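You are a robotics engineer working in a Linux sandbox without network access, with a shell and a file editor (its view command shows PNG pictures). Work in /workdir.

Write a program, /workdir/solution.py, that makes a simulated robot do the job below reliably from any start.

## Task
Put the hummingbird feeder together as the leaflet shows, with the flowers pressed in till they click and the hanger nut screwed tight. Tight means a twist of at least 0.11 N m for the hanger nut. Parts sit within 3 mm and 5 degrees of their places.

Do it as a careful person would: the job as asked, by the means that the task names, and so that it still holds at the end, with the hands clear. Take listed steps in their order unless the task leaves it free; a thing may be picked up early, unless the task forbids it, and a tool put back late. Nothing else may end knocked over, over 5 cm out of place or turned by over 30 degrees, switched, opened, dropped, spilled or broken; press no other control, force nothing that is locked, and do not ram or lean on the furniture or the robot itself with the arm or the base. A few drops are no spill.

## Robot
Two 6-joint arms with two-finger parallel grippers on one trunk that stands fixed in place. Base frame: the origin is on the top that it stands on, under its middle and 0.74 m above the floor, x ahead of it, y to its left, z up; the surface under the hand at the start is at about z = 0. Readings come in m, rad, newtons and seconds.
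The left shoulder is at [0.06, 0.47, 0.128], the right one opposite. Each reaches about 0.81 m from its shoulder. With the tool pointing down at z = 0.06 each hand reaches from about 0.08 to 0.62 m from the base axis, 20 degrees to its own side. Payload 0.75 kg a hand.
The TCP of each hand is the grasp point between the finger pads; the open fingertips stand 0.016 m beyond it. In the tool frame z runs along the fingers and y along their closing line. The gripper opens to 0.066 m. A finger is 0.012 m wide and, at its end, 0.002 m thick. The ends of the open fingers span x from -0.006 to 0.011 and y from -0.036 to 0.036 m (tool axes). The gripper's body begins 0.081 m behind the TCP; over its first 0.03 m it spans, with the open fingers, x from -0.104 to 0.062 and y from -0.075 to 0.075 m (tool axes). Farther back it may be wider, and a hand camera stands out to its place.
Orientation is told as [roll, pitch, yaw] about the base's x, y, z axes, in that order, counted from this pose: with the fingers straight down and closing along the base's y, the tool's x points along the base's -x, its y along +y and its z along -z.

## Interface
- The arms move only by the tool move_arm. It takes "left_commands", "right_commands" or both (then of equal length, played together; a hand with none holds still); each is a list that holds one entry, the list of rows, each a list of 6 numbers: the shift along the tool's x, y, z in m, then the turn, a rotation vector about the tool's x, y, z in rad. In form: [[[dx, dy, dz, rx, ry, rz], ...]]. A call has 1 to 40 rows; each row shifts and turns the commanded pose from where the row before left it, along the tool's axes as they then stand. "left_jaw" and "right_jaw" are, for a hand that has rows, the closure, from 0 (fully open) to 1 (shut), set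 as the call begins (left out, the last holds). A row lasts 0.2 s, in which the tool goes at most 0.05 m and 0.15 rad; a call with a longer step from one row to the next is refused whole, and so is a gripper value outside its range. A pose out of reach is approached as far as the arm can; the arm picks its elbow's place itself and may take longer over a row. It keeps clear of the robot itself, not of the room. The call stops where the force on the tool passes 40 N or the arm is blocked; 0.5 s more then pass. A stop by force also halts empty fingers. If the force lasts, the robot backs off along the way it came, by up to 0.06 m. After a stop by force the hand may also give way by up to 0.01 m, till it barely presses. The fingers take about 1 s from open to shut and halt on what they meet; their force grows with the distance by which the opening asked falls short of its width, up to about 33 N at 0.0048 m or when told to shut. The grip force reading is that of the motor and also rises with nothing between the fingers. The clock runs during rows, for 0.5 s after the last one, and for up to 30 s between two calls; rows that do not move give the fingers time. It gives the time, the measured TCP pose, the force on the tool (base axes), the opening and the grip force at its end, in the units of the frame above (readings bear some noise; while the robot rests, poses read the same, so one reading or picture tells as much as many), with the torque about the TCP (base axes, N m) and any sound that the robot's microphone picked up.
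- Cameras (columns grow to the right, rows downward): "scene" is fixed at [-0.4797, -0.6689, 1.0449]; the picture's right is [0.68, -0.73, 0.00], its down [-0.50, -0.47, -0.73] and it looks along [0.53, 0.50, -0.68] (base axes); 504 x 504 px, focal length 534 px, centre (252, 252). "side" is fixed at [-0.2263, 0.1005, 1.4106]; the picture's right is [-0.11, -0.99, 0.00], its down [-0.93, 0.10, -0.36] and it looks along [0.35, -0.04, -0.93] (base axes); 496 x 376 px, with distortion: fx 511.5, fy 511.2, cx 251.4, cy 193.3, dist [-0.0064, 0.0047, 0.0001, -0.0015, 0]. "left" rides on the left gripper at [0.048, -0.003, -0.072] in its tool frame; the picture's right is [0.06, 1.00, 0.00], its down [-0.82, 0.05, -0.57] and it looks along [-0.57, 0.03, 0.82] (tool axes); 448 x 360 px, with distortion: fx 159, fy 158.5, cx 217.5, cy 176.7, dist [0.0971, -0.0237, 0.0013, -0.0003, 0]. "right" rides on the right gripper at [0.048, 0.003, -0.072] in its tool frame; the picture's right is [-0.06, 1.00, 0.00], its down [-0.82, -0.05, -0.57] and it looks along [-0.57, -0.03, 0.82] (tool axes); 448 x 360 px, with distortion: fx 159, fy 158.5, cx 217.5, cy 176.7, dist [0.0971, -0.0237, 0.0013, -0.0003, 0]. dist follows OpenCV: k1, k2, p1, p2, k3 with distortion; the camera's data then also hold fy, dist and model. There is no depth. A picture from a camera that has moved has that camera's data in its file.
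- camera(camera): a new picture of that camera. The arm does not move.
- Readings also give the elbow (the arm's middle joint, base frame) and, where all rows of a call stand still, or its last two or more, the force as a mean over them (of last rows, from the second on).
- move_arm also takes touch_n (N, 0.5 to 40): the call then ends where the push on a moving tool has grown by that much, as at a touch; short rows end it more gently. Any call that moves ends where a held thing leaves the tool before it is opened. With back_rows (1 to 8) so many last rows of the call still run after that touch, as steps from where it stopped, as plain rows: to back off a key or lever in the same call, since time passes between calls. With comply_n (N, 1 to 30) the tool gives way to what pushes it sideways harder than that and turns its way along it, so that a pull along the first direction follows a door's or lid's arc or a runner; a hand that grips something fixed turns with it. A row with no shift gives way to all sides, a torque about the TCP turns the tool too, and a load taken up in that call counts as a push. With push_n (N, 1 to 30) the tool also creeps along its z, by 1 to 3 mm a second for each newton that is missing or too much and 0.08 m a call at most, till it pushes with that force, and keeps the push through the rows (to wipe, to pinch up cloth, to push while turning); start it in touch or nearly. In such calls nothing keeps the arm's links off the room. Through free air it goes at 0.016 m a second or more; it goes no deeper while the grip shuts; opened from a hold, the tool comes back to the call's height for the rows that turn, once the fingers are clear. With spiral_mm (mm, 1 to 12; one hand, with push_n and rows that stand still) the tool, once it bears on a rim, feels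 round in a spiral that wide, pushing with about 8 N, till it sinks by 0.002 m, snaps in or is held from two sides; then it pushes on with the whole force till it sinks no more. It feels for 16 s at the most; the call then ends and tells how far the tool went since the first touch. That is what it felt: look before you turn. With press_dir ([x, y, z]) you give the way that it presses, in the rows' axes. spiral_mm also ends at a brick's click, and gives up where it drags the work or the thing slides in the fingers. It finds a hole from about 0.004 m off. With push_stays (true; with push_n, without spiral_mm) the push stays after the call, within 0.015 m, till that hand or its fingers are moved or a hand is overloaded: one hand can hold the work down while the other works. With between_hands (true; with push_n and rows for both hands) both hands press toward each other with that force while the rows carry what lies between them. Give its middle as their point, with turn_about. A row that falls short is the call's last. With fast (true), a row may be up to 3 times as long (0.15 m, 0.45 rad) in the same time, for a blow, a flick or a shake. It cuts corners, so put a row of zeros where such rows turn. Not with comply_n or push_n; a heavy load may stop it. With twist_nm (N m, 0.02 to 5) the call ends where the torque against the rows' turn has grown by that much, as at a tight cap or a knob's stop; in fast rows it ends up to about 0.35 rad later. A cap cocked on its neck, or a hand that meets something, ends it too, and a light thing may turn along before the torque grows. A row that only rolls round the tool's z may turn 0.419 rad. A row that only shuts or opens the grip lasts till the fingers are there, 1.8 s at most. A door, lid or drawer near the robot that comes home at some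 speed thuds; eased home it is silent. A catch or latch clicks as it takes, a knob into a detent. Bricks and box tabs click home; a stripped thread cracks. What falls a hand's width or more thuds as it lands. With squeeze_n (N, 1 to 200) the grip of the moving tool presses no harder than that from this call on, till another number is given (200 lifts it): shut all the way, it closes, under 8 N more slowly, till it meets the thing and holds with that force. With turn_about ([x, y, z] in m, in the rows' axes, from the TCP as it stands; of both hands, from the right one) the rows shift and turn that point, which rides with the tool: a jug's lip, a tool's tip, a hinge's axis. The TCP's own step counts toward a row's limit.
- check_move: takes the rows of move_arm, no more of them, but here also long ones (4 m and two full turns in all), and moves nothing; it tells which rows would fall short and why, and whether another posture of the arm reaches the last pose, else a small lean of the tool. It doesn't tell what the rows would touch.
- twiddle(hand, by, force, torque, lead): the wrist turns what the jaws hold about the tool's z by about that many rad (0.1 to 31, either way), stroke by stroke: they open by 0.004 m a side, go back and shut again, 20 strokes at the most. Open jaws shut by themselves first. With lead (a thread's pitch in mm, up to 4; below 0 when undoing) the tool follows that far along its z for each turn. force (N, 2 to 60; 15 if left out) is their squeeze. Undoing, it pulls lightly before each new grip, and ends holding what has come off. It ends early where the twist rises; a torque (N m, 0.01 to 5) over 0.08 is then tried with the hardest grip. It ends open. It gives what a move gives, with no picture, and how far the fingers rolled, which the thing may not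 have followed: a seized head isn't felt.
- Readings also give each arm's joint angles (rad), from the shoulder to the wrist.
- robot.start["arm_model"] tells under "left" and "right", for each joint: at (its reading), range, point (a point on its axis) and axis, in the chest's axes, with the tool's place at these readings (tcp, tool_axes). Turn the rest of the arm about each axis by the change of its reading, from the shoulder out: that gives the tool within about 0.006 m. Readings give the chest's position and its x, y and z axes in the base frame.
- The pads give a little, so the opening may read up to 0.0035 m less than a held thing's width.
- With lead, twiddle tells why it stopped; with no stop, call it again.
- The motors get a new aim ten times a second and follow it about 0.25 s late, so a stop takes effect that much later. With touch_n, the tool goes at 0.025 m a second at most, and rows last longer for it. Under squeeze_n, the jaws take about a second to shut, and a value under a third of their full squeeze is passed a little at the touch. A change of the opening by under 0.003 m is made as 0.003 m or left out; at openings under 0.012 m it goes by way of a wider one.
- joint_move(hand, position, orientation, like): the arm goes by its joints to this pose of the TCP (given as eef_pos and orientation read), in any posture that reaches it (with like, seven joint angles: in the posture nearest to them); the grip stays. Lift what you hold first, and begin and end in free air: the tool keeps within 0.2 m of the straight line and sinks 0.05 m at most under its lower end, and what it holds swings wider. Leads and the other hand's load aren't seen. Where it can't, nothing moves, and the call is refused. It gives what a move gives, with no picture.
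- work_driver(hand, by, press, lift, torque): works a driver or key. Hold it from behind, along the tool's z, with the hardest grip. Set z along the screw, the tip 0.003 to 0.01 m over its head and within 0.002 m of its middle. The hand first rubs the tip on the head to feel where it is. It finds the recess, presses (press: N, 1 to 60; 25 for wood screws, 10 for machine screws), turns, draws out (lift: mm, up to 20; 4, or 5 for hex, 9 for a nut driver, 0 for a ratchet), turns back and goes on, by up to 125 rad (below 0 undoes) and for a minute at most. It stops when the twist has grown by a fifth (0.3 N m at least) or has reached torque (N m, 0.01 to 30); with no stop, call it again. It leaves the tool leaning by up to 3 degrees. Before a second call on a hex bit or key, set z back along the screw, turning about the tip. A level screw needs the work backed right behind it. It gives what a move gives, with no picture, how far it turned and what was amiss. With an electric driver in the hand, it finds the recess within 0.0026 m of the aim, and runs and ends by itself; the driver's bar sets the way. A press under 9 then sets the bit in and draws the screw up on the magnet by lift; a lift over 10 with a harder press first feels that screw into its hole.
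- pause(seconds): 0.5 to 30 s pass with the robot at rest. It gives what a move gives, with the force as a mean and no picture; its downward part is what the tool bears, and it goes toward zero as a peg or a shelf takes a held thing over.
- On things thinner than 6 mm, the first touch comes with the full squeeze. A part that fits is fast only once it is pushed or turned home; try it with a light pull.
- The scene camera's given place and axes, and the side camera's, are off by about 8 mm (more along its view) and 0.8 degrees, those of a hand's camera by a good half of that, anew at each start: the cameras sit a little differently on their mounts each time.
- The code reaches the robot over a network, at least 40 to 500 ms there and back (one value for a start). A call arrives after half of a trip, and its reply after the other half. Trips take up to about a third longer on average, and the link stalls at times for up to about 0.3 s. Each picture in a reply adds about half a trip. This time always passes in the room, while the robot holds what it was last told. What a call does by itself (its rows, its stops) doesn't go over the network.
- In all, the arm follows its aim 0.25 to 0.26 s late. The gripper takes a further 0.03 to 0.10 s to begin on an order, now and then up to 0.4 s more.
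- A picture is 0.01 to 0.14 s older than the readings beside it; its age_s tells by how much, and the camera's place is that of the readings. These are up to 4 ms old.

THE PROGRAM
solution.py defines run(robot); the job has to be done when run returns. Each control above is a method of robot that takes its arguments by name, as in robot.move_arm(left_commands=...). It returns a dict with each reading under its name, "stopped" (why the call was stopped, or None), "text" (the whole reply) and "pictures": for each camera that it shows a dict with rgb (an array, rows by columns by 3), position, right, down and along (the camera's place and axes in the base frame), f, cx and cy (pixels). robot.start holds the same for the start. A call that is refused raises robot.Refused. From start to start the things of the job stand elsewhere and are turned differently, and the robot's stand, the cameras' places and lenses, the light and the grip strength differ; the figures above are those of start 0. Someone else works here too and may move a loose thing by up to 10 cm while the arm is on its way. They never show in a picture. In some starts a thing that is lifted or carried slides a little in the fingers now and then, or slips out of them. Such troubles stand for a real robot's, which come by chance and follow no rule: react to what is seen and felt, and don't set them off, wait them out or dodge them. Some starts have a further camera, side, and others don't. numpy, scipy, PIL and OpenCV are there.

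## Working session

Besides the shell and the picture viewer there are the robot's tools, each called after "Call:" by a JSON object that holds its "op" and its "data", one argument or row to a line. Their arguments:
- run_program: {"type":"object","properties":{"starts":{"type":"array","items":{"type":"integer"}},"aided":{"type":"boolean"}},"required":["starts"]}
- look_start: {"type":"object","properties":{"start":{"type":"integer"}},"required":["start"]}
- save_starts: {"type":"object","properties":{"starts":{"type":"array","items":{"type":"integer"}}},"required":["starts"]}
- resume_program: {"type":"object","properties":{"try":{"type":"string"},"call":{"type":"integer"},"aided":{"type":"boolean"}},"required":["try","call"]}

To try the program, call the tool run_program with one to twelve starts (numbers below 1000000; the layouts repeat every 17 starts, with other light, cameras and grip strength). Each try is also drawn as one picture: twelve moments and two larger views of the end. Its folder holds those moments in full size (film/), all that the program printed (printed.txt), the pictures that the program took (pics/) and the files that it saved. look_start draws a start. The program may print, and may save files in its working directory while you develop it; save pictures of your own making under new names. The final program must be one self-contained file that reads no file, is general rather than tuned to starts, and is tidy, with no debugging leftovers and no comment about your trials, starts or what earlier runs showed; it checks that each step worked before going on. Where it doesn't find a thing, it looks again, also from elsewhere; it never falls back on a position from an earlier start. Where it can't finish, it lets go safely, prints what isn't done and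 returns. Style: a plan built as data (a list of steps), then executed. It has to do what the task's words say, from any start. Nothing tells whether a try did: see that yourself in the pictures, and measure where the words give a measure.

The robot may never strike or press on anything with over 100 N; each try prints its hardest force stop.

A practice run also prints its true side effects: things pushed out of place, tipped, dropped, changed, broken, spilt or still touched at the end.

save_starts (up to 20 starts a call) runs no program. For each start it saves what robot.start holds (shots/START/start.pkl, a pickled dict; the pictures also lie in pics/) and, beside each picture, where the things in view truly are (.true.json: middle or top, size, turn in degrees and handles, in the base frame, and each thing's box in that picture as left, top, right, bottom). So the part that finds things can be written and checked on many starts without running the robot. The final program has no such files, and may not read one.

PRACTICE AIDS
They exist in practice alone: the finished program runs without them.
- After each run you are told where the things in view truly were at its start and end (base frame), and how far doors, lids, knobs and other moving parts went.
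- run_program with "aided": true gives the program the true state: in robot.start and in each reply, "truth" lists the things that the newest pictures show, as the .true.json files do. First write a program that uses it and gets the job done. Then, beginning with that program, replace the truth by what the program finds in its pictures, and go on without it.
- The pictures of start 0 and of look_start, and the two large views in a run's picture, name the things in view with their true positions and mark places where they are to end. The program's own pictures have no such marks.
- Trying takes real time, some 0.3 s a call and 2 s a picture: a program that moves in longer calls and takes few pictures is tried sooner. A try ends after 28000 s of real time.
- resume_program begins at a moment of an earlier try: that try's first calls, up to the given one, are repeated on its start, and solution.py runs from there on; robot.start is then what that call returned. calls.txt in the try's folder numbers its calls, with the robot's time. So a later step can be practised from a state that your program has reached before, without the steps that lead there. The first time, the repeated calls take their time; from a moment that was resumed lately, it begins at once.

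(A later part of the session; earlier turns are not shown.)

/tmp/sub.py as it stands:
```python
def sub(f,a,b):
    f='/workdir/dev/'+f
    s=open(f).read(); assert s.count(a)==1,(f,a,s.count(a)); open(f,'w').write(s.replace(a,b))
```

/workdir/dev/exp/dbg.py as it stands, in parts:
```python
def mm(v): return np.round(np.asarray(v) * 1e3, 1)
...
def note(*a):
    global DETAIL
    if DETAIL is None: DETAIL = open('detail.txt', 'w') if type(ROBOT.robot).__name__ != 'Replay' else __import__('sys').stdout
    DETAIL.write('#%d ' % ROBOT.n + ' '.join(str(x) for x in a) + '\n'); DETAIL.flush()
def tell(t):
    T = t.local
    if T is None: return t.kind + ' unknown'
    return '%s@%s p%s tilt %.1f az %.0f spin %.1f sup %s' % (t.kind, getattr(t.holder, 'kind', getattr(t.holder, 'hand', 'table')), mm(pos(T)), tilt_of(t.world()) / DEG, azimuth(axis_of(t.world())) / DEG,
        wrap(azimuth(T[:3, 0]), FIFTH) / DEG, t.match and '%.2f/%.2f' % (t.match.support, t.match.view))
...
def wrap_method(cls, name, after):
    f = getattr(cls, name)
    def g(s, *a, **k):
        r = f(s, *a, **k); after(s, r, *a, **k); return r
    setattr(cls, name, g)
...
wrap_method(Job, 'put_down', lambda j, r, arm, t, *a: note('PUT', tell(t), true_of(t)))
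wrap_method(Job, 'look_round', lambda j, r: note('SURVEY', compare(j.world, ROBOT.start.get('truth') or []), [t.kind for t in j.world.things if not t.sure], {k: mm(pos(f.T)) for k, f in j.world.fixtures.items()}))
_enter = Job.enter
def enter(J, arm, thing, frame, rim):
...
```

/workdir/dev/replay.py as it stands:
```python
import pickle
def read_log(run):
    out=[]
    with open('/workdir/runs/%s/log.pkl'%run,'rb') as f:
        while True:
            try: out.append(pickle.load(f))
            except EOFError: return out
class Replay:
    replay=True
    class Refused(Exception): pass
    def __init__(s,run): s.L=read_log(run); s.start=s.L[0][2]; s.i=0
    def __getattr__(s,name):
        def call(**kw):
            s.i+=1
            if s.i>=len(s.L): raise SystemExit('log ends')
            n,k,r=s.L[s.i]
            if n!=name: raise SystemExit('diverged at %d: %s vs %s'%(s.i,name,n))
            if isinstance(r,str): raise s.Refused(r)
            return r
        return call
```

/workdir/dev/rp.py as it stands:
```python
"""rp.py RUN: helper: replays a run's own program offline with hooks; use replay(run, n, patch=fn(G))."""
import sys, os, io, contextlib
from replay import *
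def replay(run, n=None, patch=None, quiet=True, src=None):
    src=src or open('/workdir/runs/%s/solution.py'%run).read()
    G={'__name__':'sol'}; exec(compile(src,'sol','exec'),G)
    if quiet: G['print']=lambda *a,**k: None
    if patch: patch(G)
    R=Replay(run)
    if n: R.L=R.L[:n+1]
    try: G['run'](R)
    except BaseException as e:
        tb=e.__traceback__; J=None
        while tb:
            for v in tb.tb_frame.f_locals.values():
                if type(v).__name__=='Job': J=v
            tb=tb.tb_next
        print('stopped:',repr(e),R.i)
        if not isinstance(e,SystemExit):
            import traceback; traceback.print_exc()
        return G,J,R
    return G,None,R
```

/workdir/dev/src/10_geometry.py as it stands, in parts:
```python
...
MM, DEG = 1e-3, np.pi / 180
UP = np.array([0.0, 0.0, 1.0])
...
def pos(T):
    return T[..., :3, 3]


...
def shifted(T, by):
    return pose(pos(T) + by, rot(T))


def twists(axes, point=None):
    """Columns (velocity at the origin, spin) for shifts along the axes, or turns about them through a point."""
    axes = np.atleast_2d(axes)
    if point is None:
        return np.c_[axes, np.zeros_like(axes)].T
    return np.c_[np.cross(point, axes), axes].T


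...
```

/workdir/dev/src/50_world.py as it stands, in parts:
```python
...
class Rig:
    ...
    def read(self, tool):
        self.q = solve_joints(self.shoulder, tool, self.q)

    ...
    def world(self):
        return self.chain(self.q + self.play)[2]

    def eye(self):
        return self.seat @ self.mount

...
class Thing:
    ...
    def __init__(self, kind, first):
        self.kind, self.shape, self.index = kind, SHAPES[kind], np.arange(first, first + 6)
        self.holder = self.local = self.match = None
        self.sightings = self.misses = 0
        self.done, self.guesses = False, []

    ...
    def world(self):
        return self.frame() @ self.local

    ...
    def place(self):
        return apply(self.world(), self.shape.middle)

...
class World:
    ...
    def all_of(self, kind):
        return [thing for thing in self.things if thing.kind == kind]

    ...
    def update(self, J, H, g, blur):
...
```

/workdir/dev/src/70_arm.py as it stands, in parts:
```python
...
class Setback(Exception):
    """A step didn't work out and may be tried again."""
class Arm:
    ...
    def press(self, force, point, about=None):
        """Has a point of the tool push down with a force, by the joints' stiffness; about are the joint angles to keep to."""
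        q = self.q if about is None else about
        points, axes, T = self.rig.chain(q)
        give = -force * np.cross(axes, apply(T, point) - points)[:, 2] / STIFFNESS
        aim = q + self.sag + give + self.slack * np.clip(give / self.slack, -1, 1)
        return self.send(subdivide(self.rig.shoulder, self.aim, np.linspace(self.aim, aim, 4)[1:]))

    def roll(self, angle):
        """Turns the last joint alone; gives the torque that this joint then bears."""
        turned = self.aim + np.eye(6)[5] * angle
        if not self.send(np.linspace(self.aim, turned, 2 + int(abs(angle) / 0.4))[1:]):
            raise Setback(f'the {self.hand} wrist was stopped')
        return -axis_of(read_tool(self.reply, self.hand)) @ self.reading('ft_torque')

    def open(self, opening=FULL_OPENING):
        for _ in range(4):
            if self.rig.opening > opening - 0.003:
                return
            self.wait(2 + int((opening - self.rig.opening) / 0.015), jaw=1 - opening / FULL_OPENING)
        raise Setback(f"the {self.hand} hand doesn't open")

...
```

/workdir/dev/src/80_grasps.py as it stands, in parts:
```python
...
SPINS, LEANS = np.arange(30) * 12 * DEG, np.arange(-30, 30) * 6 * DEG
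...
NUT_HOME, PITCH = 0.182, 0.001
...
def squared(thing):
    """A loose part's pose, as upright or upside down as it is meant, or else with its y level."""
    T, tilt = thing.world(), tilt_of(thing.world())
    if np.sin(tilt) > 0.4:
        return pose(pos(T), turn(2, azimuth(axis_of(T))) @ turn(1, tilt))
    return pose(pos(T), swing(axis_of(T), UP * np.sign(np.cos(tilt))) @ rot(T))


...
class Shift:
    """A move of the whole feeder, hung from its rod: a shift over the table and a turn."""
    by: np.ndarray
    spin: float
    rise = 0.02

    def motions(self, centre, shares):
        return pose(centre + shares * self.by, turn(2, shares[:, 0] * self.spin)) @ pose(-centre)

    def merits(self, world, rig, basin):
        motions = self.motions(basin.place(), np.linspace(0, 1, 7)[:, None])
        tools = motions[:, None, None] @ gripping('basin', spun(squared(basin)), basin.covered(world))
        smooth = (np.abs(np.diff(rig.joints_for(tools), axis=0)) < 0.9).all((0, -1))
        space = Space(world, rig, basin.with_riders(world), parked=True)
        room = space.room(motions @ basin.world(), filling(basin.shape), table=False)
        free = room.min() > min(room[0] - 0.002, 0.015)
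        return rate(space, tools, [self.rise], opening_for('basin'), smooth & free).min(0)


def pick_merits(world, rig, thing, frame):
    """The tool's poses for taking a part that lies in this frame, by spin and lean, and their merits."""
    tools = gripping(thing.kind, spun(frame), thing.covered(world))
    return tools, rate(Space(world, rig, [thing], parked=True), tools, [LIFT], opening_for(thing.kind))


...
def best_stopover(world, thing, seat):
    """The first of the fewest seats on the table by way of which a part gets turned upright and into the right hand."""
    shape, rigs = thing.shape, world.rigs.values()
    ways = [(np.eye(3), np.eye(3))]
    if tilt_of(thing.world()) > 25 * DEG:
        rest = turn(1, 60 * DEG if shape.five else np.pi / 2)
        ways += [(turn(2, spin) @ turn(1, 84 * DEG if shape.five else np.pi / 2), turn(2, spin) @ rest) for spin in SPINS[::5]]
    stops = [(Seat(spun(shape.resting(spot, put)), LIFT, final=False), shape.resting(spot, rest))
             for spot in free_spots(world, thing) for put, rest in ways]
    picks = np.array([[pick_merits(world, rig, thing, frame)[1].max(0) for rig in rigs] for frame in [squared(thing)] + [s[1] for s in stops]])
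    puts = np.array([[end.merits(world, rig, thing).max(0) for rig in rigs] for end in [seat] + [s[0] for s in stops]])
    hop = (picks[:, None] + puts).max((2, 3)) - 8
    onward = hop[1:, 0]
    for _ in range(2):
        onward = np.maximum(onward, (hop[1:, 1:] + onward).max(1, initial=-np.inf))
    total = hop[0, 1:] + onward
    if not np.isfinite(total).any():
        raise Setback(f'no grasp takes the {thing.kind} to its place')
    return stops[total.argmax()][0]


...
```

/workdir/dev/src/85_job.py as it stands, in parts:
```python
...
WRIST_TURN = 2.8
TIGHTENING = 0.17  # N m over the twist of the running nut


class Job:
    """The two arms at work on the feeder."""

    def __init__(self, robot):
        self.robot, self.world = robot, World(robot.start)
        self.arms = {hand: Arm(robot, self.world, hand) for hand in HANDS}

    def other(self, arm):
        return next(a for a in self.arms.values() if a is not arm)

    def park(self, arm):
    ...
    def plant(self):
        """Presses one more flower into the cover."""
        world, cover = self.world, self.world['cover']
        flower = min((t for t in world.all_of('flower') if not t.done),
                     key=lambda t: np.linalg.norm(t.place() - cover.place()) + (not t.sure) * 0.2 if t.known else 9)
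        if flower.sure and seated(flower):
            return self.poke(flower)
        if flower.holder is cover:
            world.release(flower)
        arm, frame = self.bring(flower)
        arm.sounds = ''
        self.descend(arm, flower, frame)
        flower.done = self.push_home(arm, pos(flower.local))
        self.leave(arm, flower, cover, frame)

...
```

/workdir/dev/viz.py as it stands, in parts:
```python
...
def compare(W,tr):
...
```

```bash
cd /workdir/dev && cat > cp.py <<'EOF'
"""cp.py: load(path) -> (G, J): a frozen state under the present source."""
import sys, glob
def load(path):
    parts=''.join(open(f).read()+'\n' for f in sorted(glob.glob('/workdir/dev/src/*.py')))
    G={'__name__':'sol'}; exec(compile(parts+open('/workdir/dev/rec.py').read()+open('/workdir/dev/viz.py').read()+open('/workdir/dev/exp/dbg.py').read().split('def wrap_method')[0],'sol','exec'),G)
    return G,G['thaw'](open(path,'rb').read(),None)
EOF
cat > t25.py <<'EOF'
from cp import load
G,J=load('cp2.bin'); globals().update(G); W=J.world
for t in W.things: print(tell(t), t.misses)
f=min(W.all_of('flower'),key=lambda t:np.linalg.norm(t.place()-[0.119,-0.292,0]))
for drop in ([],['flower'],['flower','moat']):
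    for t in W.things:
        if t is not f and t.kind in drop: t.local=shifted(t.local,UP*5)
    for h,rig in W.rigs.items():
        tools,m=pick_merits(W,rig,f,squared(f)); print(drop,h,[(int(SPINS[i]/DEG+.5),int(round(LEANS[j]/DEG)),round(float(m[i,j]),1)) for i,j in zip(*np.nonzero(np.isfinite(m)))])
EOF
python3 t25.py
```

```text
basin@table p[292.2  13.7  -0. ] tilt 0.0 az -131 spin 18.7 sup None 0
cover@basin p[ 1.   0.1 18.8] tilt 0.2 az -60 spin -17.5 sup None 0
shade@table p[ 376.3 -207.2   -0.6] tilt 0.0 az -76 spin -8.0 sup None 0
stopper@table p[410.4 266.5   0.1] tilt 0.0 az 141 spin -3.0 sup None 0
moat@table p[  40.6 -302.7   21.5] tilt 178.4 az -10 spin 4.7 sup None 0
tube@table p[166.3 184.7   0.2] tilt 0.0 az -121 spin 20.7 sup None 0
nut@table p[ 220.3 -442.1   13.3] tilt 90.2 az -17 spin 1.0 sup None 0
flower@table p[ 303.3 -415.    -0. ] tilt 0.5 az 104 spin 35.7 sup None 0
flower@table p[ 321.6 -496.5    0. ] tilt 0.8 az 119 spin -35.6 sup None 0
flower@table p[ 249.8 -503.5    0. ] tilt 1.0 az 16 spin -2.2 sup None 0
flower@table p[ 109.7 -330.9    0. ] tilt 0.3 az -1 spin 17.9 sup None 0
flower@table p[ 107.6 -292.8    2.4] tilt 60.3 az -12 spin -22.5 sup None 0
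[] left []
[] right []
['flower'] left []
['flower'] right [(0, -108, 2.4), (0, -102, 2.8), (0, -96, 2.7), (0, -90, 2.7), (0, -84, 2.7), (0, -78, 2.7), (0, -72, 2.7), (0, -66, 2.7), (0, -60, 2.7), (0, -54, 2.7), (0, -48, 2.8), (0, -42, 2.8), (0, -36, 2.8), (0, -30, 2.9), (0, -24, 2.9), (0, -18, 2.8), (0, -12, 2.5), (180, 12, 2.3), (180, 18, 2.9), (180, 24, 2.9), (180, 30, 2.9), (180, 36, 2.8), (180, 42, 2.8), (180, 48, 2.8), (180, 54, 2.7), (180, 60, 2.7), (180, 66, 2.7), (180, 72, 2.7), (180, 78, 2.7), (180, 84, 2.7), (180, 90, 2.7), (180, 96, 2.7), (180, 102, 2.8), (180, 108, 2.4)]
['flower', 'moat'] left []
['flower', 'moat'] right [(0, -114, 2.4), (0, -108, 2.7), (0, -102, 2.8), (0, -96, 2.7), (0, -90, 2.7), (0, -84, 2.7), (0, -78, 2.7), (0, -72, 2.7), (0, -66, 2.7), (0, -60, 2.7), (0, -54, 2.7), (0, -48, 2.8), (0, -42, 2.8), (0, -36, 2.8), (0, -30, 2.9), (0, -24, 2.9), (0, -18, 2.8), (0, -12, 2.5), (180, 12, 2.3), (180, 18, 2.9), (180, 24, 2.9), (180, 30, 2.9), (180, 36, 2.8), (180, 42, 2.8), (180, 48, 2.8), (180, 54, 2.7), (180, 60, 2.7), (180, 66, 2.7), (180, 72, 2.7), (180, 78, 2.7), (180, 84, 2.7), (180, 90, 2.7), (180, 96, 2.7), (180, 102, 2.8), (180, 108, 2.4)]
```

```bash
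cd /workdir/dev && cat > t24.py <<'EOF'
import sys, numpy as np
from replay import *
for s,a,b,h in ((0,672,760,'left'),):
    L=read_log('026_start%d'%s)
    for i in range(a,b):
        n,k,r=L[i]
        if n!='move_arm': continue
        h='left' if 'left_commands' in k else 'right'
        t={o['name'][:8]:o for o in r.get('truth') or []}
        nut,moat,ba=t.get('hanger n'),t.get('ant moat'),t.get('feeder b')
        print(i,'z%.1f'%(r[h+'_eef_pos'][2]*1e3),'w%.1f'%(r[h+'_grip_width']*1e3),'Fz',r[h+'_force'][2],'Tz',r[h+'_ft_torque'][2],'q6',r[h+'_joint angles'][6], nut and nut['yaw'], moat and moat['yaw'], ba and ba['yaw'],t.get('rain sha',{}).get('yaw'), nut and nut['foot_top_z'][0], moat and moat['foot_top_z'][0])
EOF
python3 t24.py
```

```text
672 z196.8 w26.9 Fz 3.9 Tz 0.12 q6 -2.51 -106.0 -88.0 56.0 102.0 0.182 0.16
673 z196.7 w26.9 Fz 7.5 Tz 0.1 q6 -2.786 -122.0 -88.0 56.0 102.0 0.182 0.16
674 z196.8 w26.9 Fz 0.4 Tz -0.02 q6 -2.786 -122.0 -88.0 56.0 102.0 0.182 0.16
675 z196.8 w40.8 Fz -0.8 Tz -0.02 q6 -2.786 -122.0 -88.0 56.0 102.0 0.182 0.16
676 z198.3 w40.8 Fz -2.4 Tz -0.09 q6 2.793 -122.0 -88.0 56.0 102.0 0.182 0.16
677 z198.4 w40.8 Fz -2.3 Tz -0.06 q6 2.801 -122.0 -88.0 56.0 102.0 0.182 0.16
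679 z198.5 w40.8 Fz -1.1 Tz 0.0 q6 2.801 -122.0 -88.0 56.0 102.0 0.182 0.16
680 z201.2 w40.8 Fz 1.7 Tz 0.02 q6 2.801 -122.0 -88.0 56.0 102.0 0.182 0.16
681 z200.8 w40.8 Fz 0.7 Tz -0.04 q6 2.803 -122.0 -88.0 56.0 102.0 0.182 0.16
682 z200.8 w26.4 Fz 0.4 Tz 0.0 q6 2.803 -122.0 -88.0 56.0 102.0 0.182 0.16
683 z200.6 w26.4 Fz 7.8 Tz -0.02 q6 2.803 -122.0 -88.0 56.0 102.0 0.182 0.16
684 z200.6 w26.4 Fz 3.9 Tz 0.05 q6 2.532 -137.0 -88.0 56.0 102.0 0.182 0.16
685 z200.6 w26.4 Fz 3.1 Tz 0.18 q6 2.251 -153.0 -88.0 56.0 101.0 0.182 0.16
686 z200.6 w26.4 Fz 7.1 Tz 0.14 q6 2.173 -158.0 -89.0 56.0 101.0 0.182 0.16
687 z200.6 w26.4 Fz 6.8 Tz 0.09 q6 2.089 -162.0 -89.0 56.0 101.0 0.182 0.16
688 z200.6 w26.4 Fz 5.3 Tz 0.13 q6 1.82 -178.0 -89.0 56.0 101.0 0.182 0.16
689 z200.5 w26.4 Fz 6.9 Tz 0.16 q6 1.73 177.0 -89.0 56.0 101.0 0.182 0.159
690 z200.5 w26.4 Fz 7.1 Tz 0.14 q6 1.653 173.0 -89.0 56.0 101.0 0.182 0.16
691 z200.5 w26.4 Fz 5.8 Tz 0.26 q6 1.578 169.0 -89.0 56.0 101.0 0.182 0.16
692 z200.6 w26.4 Fz 2.3 Tz 0.0 q6 1.573 169.0 -89.0 56.0 101.0 0.182 0.16
693 z200.5 w39.4 Fz 1.1 Tz -0.01 q6 1.573 169.0 -89.0 56.0 101.0 0.182 0.16
694 z247.6 w39.4 Fz -3.8 Tz -0.05 q6 1.573 169.0 -89.0 56.0 101.0 0.182 0.16
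695 z247.7 w39.4 Fz -4.9 Tz -0.01 q6 1.573 169.0 -89.0 56.0 101.0 0.182 0.16
697 z266.4 w39.4 Fz -4.0 Tz -0.11 q6 1.62 169.0 -89.0 56.0 101.0 0.182 0.16
698 z208.1 w39.4 Fz 2.0 Tz -0.07 q6 1.681 169.0 -89.0 56.0 101.0 0.182 0.16
699 z208.2 w39.4 Fz 1.7 Tz -0.03 q6 1.681 169.0 -89.0 56.0 101.0 0.182 0.16
701 z357.6 w39.4 Fz -2.6 Tz 0.05 q6 0.81 169.0 -89.0 56.0 101.0 0.182 0.16
702 z200.1 w39.4 Fz -1.4 Tz 0.08 q6 -1.806 169.0 -89.0 56.0 101.0 0.182 0.16
703 z200.2 w39.4 Fz -2.8 Tz 0.09 q6 -1.806 169.0 -89.0 56.0 101.0 0.182 0.16
705 z336.6 w39.4 Fz 1.9 Tz -0.06 q6 0.0 169.0 -89.0 56.0 101.0 0.182 0.16
706 z246.5 w49.2 Fz -4.0 Tz -0.11 q6 1.438 169.0 -89.0 56.0 101.0 0.182 0.16
707 z246.6 w49.2 Fz -3.8 Tz -0.1 q6 1.438 169.0 -89.0 56.0 101.0 0.182 0.16
709 z195.7 w49.2 Fz 2.1 Tz -0.02 q6 1.429 169.0 -89.0 56.0 101.0 0.182 0.16
710 z195.9 w49.2 Fz -1.2 Tz -0.02 q6 2.794 169.0 -89.0 56.0 101.0 0.182 0.16
711 z196.0 w49.2 Fz -1.6 Tz -0.06 q6 2.801 169.0 -89.0 56.0 101.0 0.182 0.16
713 z200.1 w49.2 Fz -2.5 Tz -0.01 q6 2.801 169.0 -89.0 56.0 101.0 0.182 0.16
714 z200.4 w26.9 Fz -0.2 Tz -0.06 q6 2.801 169.0 -89.0 56.0 101.0 0.182 0.16
715 z199.7 w26.9 Fz 4.9 Tz -0.02 q6 2.801 169.0 -89.0 56.0 101.0 0.182 0.16
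716 z199.3 w26.6 Fz 5.8 Tz 0.16 q6 2.71 168.0 -89.0 56.0 101.0 0.182 0.16
717 z198.9 w26.4 Fz 10.9 Tz 0.09 q6 2.613 167.0 -89.0 56.0 101.0 0.181 0.159
718 z198.9 w26.2 Fz 3.2 Tz 0.29 q6 2.51 163.0 -89.0 55.0 100.0 0.182 0.16
719 z198.8 w26.4 Fz 3.8 Tz 0.4 q6 2.421 159.0 -93.0 52.0 97.0 0.182 0.16
720 z198.7 w26.4 Fz 4.5 Tz 0.44 q6 2.321 154.0 -98.0 47.0 92.0 0.182 0.16
721 z198.5 w26.4 Fz 11.1 Tz 0.13 q6 2.21 148.0 -101.0 44.0 89.0 0.181 0.159
722 z198.5 w26.4 Fz 9.0 Tz 0.25 q6 2.117 143.0 -101.0 44.0 89.0 0.181 0.159
723 z198.7 w26.4 Fz 3.2 Tz 0.49 q6 2.021 138.0 -103.0 42.0 87.0 0.181 0.159
724 z198.6 w26.4 Fz 3.5 Tz 0.43 q6 1.923 133.0 -108.0 37.0 82.0 0.182 0.16
725 z198.5 w26.4 Fz 4.1 Tz 0.45 q6 1.819 127.0 -114.0 31.0 76.0 0.182 0.16
726 z198.4 w26.4 Fz 4.5 Tz 0.41 q6 1.717 121.0 -119.0 25.0 71.0 0.182 0.16
727 z198.3 w26.4 Fz 4.3 Tz 0.41 q6 1.621 116.0 -125.0 20.0 65.0 0.182 0.16
728 z198.1 w26.4 Fz 4.1 Tz 0.39 q6 1.515 110.0 -130.0 14.0 59.0 0.182 0.16
729 z197.9 w26.4 Fz 7.2 Tz 0.47 q6 1.419 105.0 -136.0 9.0 54.0 0.182 0.16
730 z197.4 w26.4 Fz 15.8 Tz 0.07 q6 1.417 105.0 -136.0 9.0 54.0 0.181 0.159
731 z197.4 w26.4 Fz 13.7 Tz 0.1 q6 1.325 99.0 -136.0 9.0 54.0 0.181 0.159
732 z197.3 w26.4 Fz 12.9 Tz 0.07 q6 1.225 94.0 -136.0 9.0 54.0 0.181 0.159
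733 z197.3 w26.4 Fz 13.9 Tz 0.08 q6 1.124 88.0 -136.0 9.0 54.0 0.181 0.159
734 z197.2 w26.4 Fz 16.0 Tz 0.1 q6 1.028 82.0 -136.0 9.0 54.0 0.181 0.159
735 z197.2 w26.4 Fz 13.6 Tz 0.07 q6 0.932 76.0 -136.0 9.0 54.0 0.181 0.159
736 z197.2 w26.4 Fz 13.1 Tz 0.12 q6 0.829 71.0 -136.0 9.0 54.0 0.181 0.159
737 z197.1 w26.4 Fz 13.5 Tz 0.12 q6 0.731 65.0 -136.0 9.0 54.0 0.181 0.159
738 z197.1 w26.4 Fz 15.2 Tz 0.09 q6 0.63 59.0 -136.0 9.0 54.0 0.181 0.159
739 z197.0 w26.4 Fz 14.7 Tz 0.11 q6 0.527 53.0 -136.0 9.0 54.0 0.181 0.159
740 z197.0 w26.4 Fz 14.8 Tz 0.09 q6 0.431 48.0 -136.0 9.0 54.0 0.181 0.159
741 z197.0 w26.4 Fz 12.9 Tz 0.13 q6 0.328 42.0 -136.0 9.0 54.0 0.181 0.159
742 z196.9 w26.4 Fz 13.6 Tz 0.1 q6 0.232 36.0 -136.0 9.0 54.0 0.181 0.159
743 z196.9 w26.4 Fz 12.6 Tz 0.11 q6 0.129 30.0 -136.0 9.0 54.0 0.181 0.159
744 z196.9 w26.4 Fz 11.7 Tz 0.15 q6 0.031 25.0 -136.0 9.0 54.0 0.181 0.159
745 z192.4 w26.4 Fz 20.3 Tz -0.01 q6 0.026 23.0 -136.0 9.0 54.0 0.181 0.159
746 z190.1 w26.4 Fz 15.2 Tz 0.12 q6 -0.058 18.0 -136.0 9.0 54.0 0.181 0.159
747 z189.4 w26.2 Fz 16.1 Tz 0.12 q6 -0.161 12.0 -136.0 9.0 54.0 0.181 0.159
748 z188.9 w26.2 Fz 16.0 Tz 0.1 q6 -0.258 6.0 -136.0 9.0 54.0 0.181 0.159
749 z188.8 w26.2 Fz 16.5 Tz 0.11 q6 -0.36 1.0 -136.0 9.0 54.0 0.181 0.159
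750 z188.7 w26.2 Fz 15.6 Tz 0.14 q6 -0.457 -5.0 -136.0 9.0 54.0 0.181 0.159
751 z188.2 w26.4 Fz 16.4 Tz 0.61 q6 -0.545 -7.0 -136.0 9.0 54.0 0.181 0.159
752 z188.2 w26.4 Fz 16.1 Tz 0.66 q6 -0.639 -8.0 -138.0 7.0 52.0 0.181 0.159
753 z188.0 w26.4 Fz 15.8 Tz 0.82 q6 -0.738 -12.0 -142.0 3.0 48.0 0.181 0.159
754 z188.1 w26.4 Fz 16.1 Tz 0.83 q6 -0.836 -15.0 -145.0 0.0 45.0 0.181 0.158
755 z188.1 w26.4 Fz 18.3 Tz 0.9 q6 -0.935 -20.0 -150.0 -5.0 40.0 0.181 0.158
756 z188.1 w26.4 Fz 15.5 Tz 0.91 q6 -1.031 -26.0 -156.0 -10.0 35.0 0.181 0.158
757 z188.1 w26.4 Fz 17.2 Tz 0.77 q6 -1.138 -31.0 -161.0 -16.0 29.0 0.181 0.158
758 z188.3 w26.4 Fz 16.4 Tz 0.9 q6 -1.237 -35.0 -165.0 -20.0 25.0 0.181 0.158
759 z188.3 w26.4 Fz 16.9 Tz 0.9 q6 -1.337 -40.0 -170.0 -25.0 20.0 0.181 0.158
```

```bash
cd /workdir/dev && python3 - <<'EOF'
from sub import sub
sub('src/85_job.py', """        flower = min((t for t in world.all_of('flower') if not t.done),
                     key=lambda t: np.linalg.norm(t.place() - cover.place()) + (not t.sure) * 0.2 if t.known else 9)
""", """        flower = min((t for t in world.all_of('flower') if not t.done),
                     key=lambda t: 0.3 * t.tries + (np.linalg.norm(t.place() - cover.place()) + (not t.sure) * 0.2 if t.known else 0.9))
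        flower.tries += 1
""")
sub('src/50_world.py', "self.sightings = self.misses = 0", "self.sightings = self.misses = self.tries = 0")
sub('src/80_grasps.py', """    ways = [(np.eye(3), np.eye(3))]
    if tilt_of""", """    if not any(np.isfinite(pick_merits(world, rig, thing, squared(thing))[1]).any() for rig in rigs):
        raise Setback(f'the {thing.kind} has no room for the fingers')
    ways = [(np.eye(3), np.eye(3))]
    if tilt_of""")
sub('src/85_job.py', "TIGHTENING = 0.17  # N m over the twist of the running nut", "TIGHTENING = 0.16  # N m over the twist of the running nut")
sub('src/85_job.py', """        rise = 0
        while arm.aim[5] < WRIST_TURN - 0.05 and rise < TIGHTENING:
            step = min(0.08 if rise > 0.07 else 1.4 if pos(nut.local)[2] > NUT_HOME + 0.0025 else 0.28, WRIST_TURN - arm.aim[5])
            twists.append(arm.roll(step))
            rise = twists[-1] - np.percentile(twists, 35)
            nut.local = shifted(nut.local, -UP * min(step * PITCH / (2 * np.pi), max(pos(nut.local)[2] - NUT_HOME, 0)))
        arm.press(0, pad)
        return rise >= TIGHTENING
""", """        rises = np.zeros(1)
        while arm.aim[5] < WRIST_TURN - 0.05 and not tight(rises):
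            step = min(0.08 if rises[-1] > 0.07 else 1.4 if pos(nut.local)[2] > NUT_HOME + 0.0025 else 0.28, WRIST_TURN - arm.aim[5])
            twists.append(arm.roll(step))
            rises = np.array(twists) - np.percentile(twists, 35)
            nut.local = shifted(nut.local, -UP * min(step * PITCH / (2 * np.pi), max(pos(nut.local)[2] - NUT_HOME, 0)))
        arm.press(0, pad)
        return tight(rises)
""")
sub('src/85_job.py', """

class Job:""", """

def tight(rises):
    return (rises[-4:] > TIGHTENING).sum() >= 2


class Job:""")
sub('exp/dbg.py', "wrap_method(Job, 'look_round', lambda j, r: note('SURVEY', compare(j.world, ROBOT.start.get('truth') or []), [t.kind for t in j.world.things if not t.sure], {k: mm(pos(f.T)) for k, f in j.world.fixtures.items()}))",
 "wrap_method(Job, 'look_round', lambda j, r: note('SURVEY', compare(j.world, ROBOT.start.get('truth') or []), [t.kind for t in j.world.things if not t.sure], {k: mm(pos(f.T)) for k, f in j.world.fixtures.items()}))\nPLAN[0].do = Job.look_round")
EOF
cat > t26.py <<'EOF'
from rp import *
import resource,io,contextlib
with contextlib.redirect_stdout(io.StringIO()): G,J,R=replay('026_start3',330)
print(resource.getrusage(resource.RUSAGE_SELF).ru_maxrss/1024)
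EOF
python3 t26.py; ls -la ../runs/026_start3/log.pkl; df -h /workdir | tail -1; du -sh ../runs; python3 build.py full
```

```text
321.0546875
-rw-r--r-- 1 agent agent 52119437 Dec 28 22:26 ../runs/026_start3/log.pkl
/dev/vda        252G  2.4G   79G   3% /
738M	../runs
2299 lines
```

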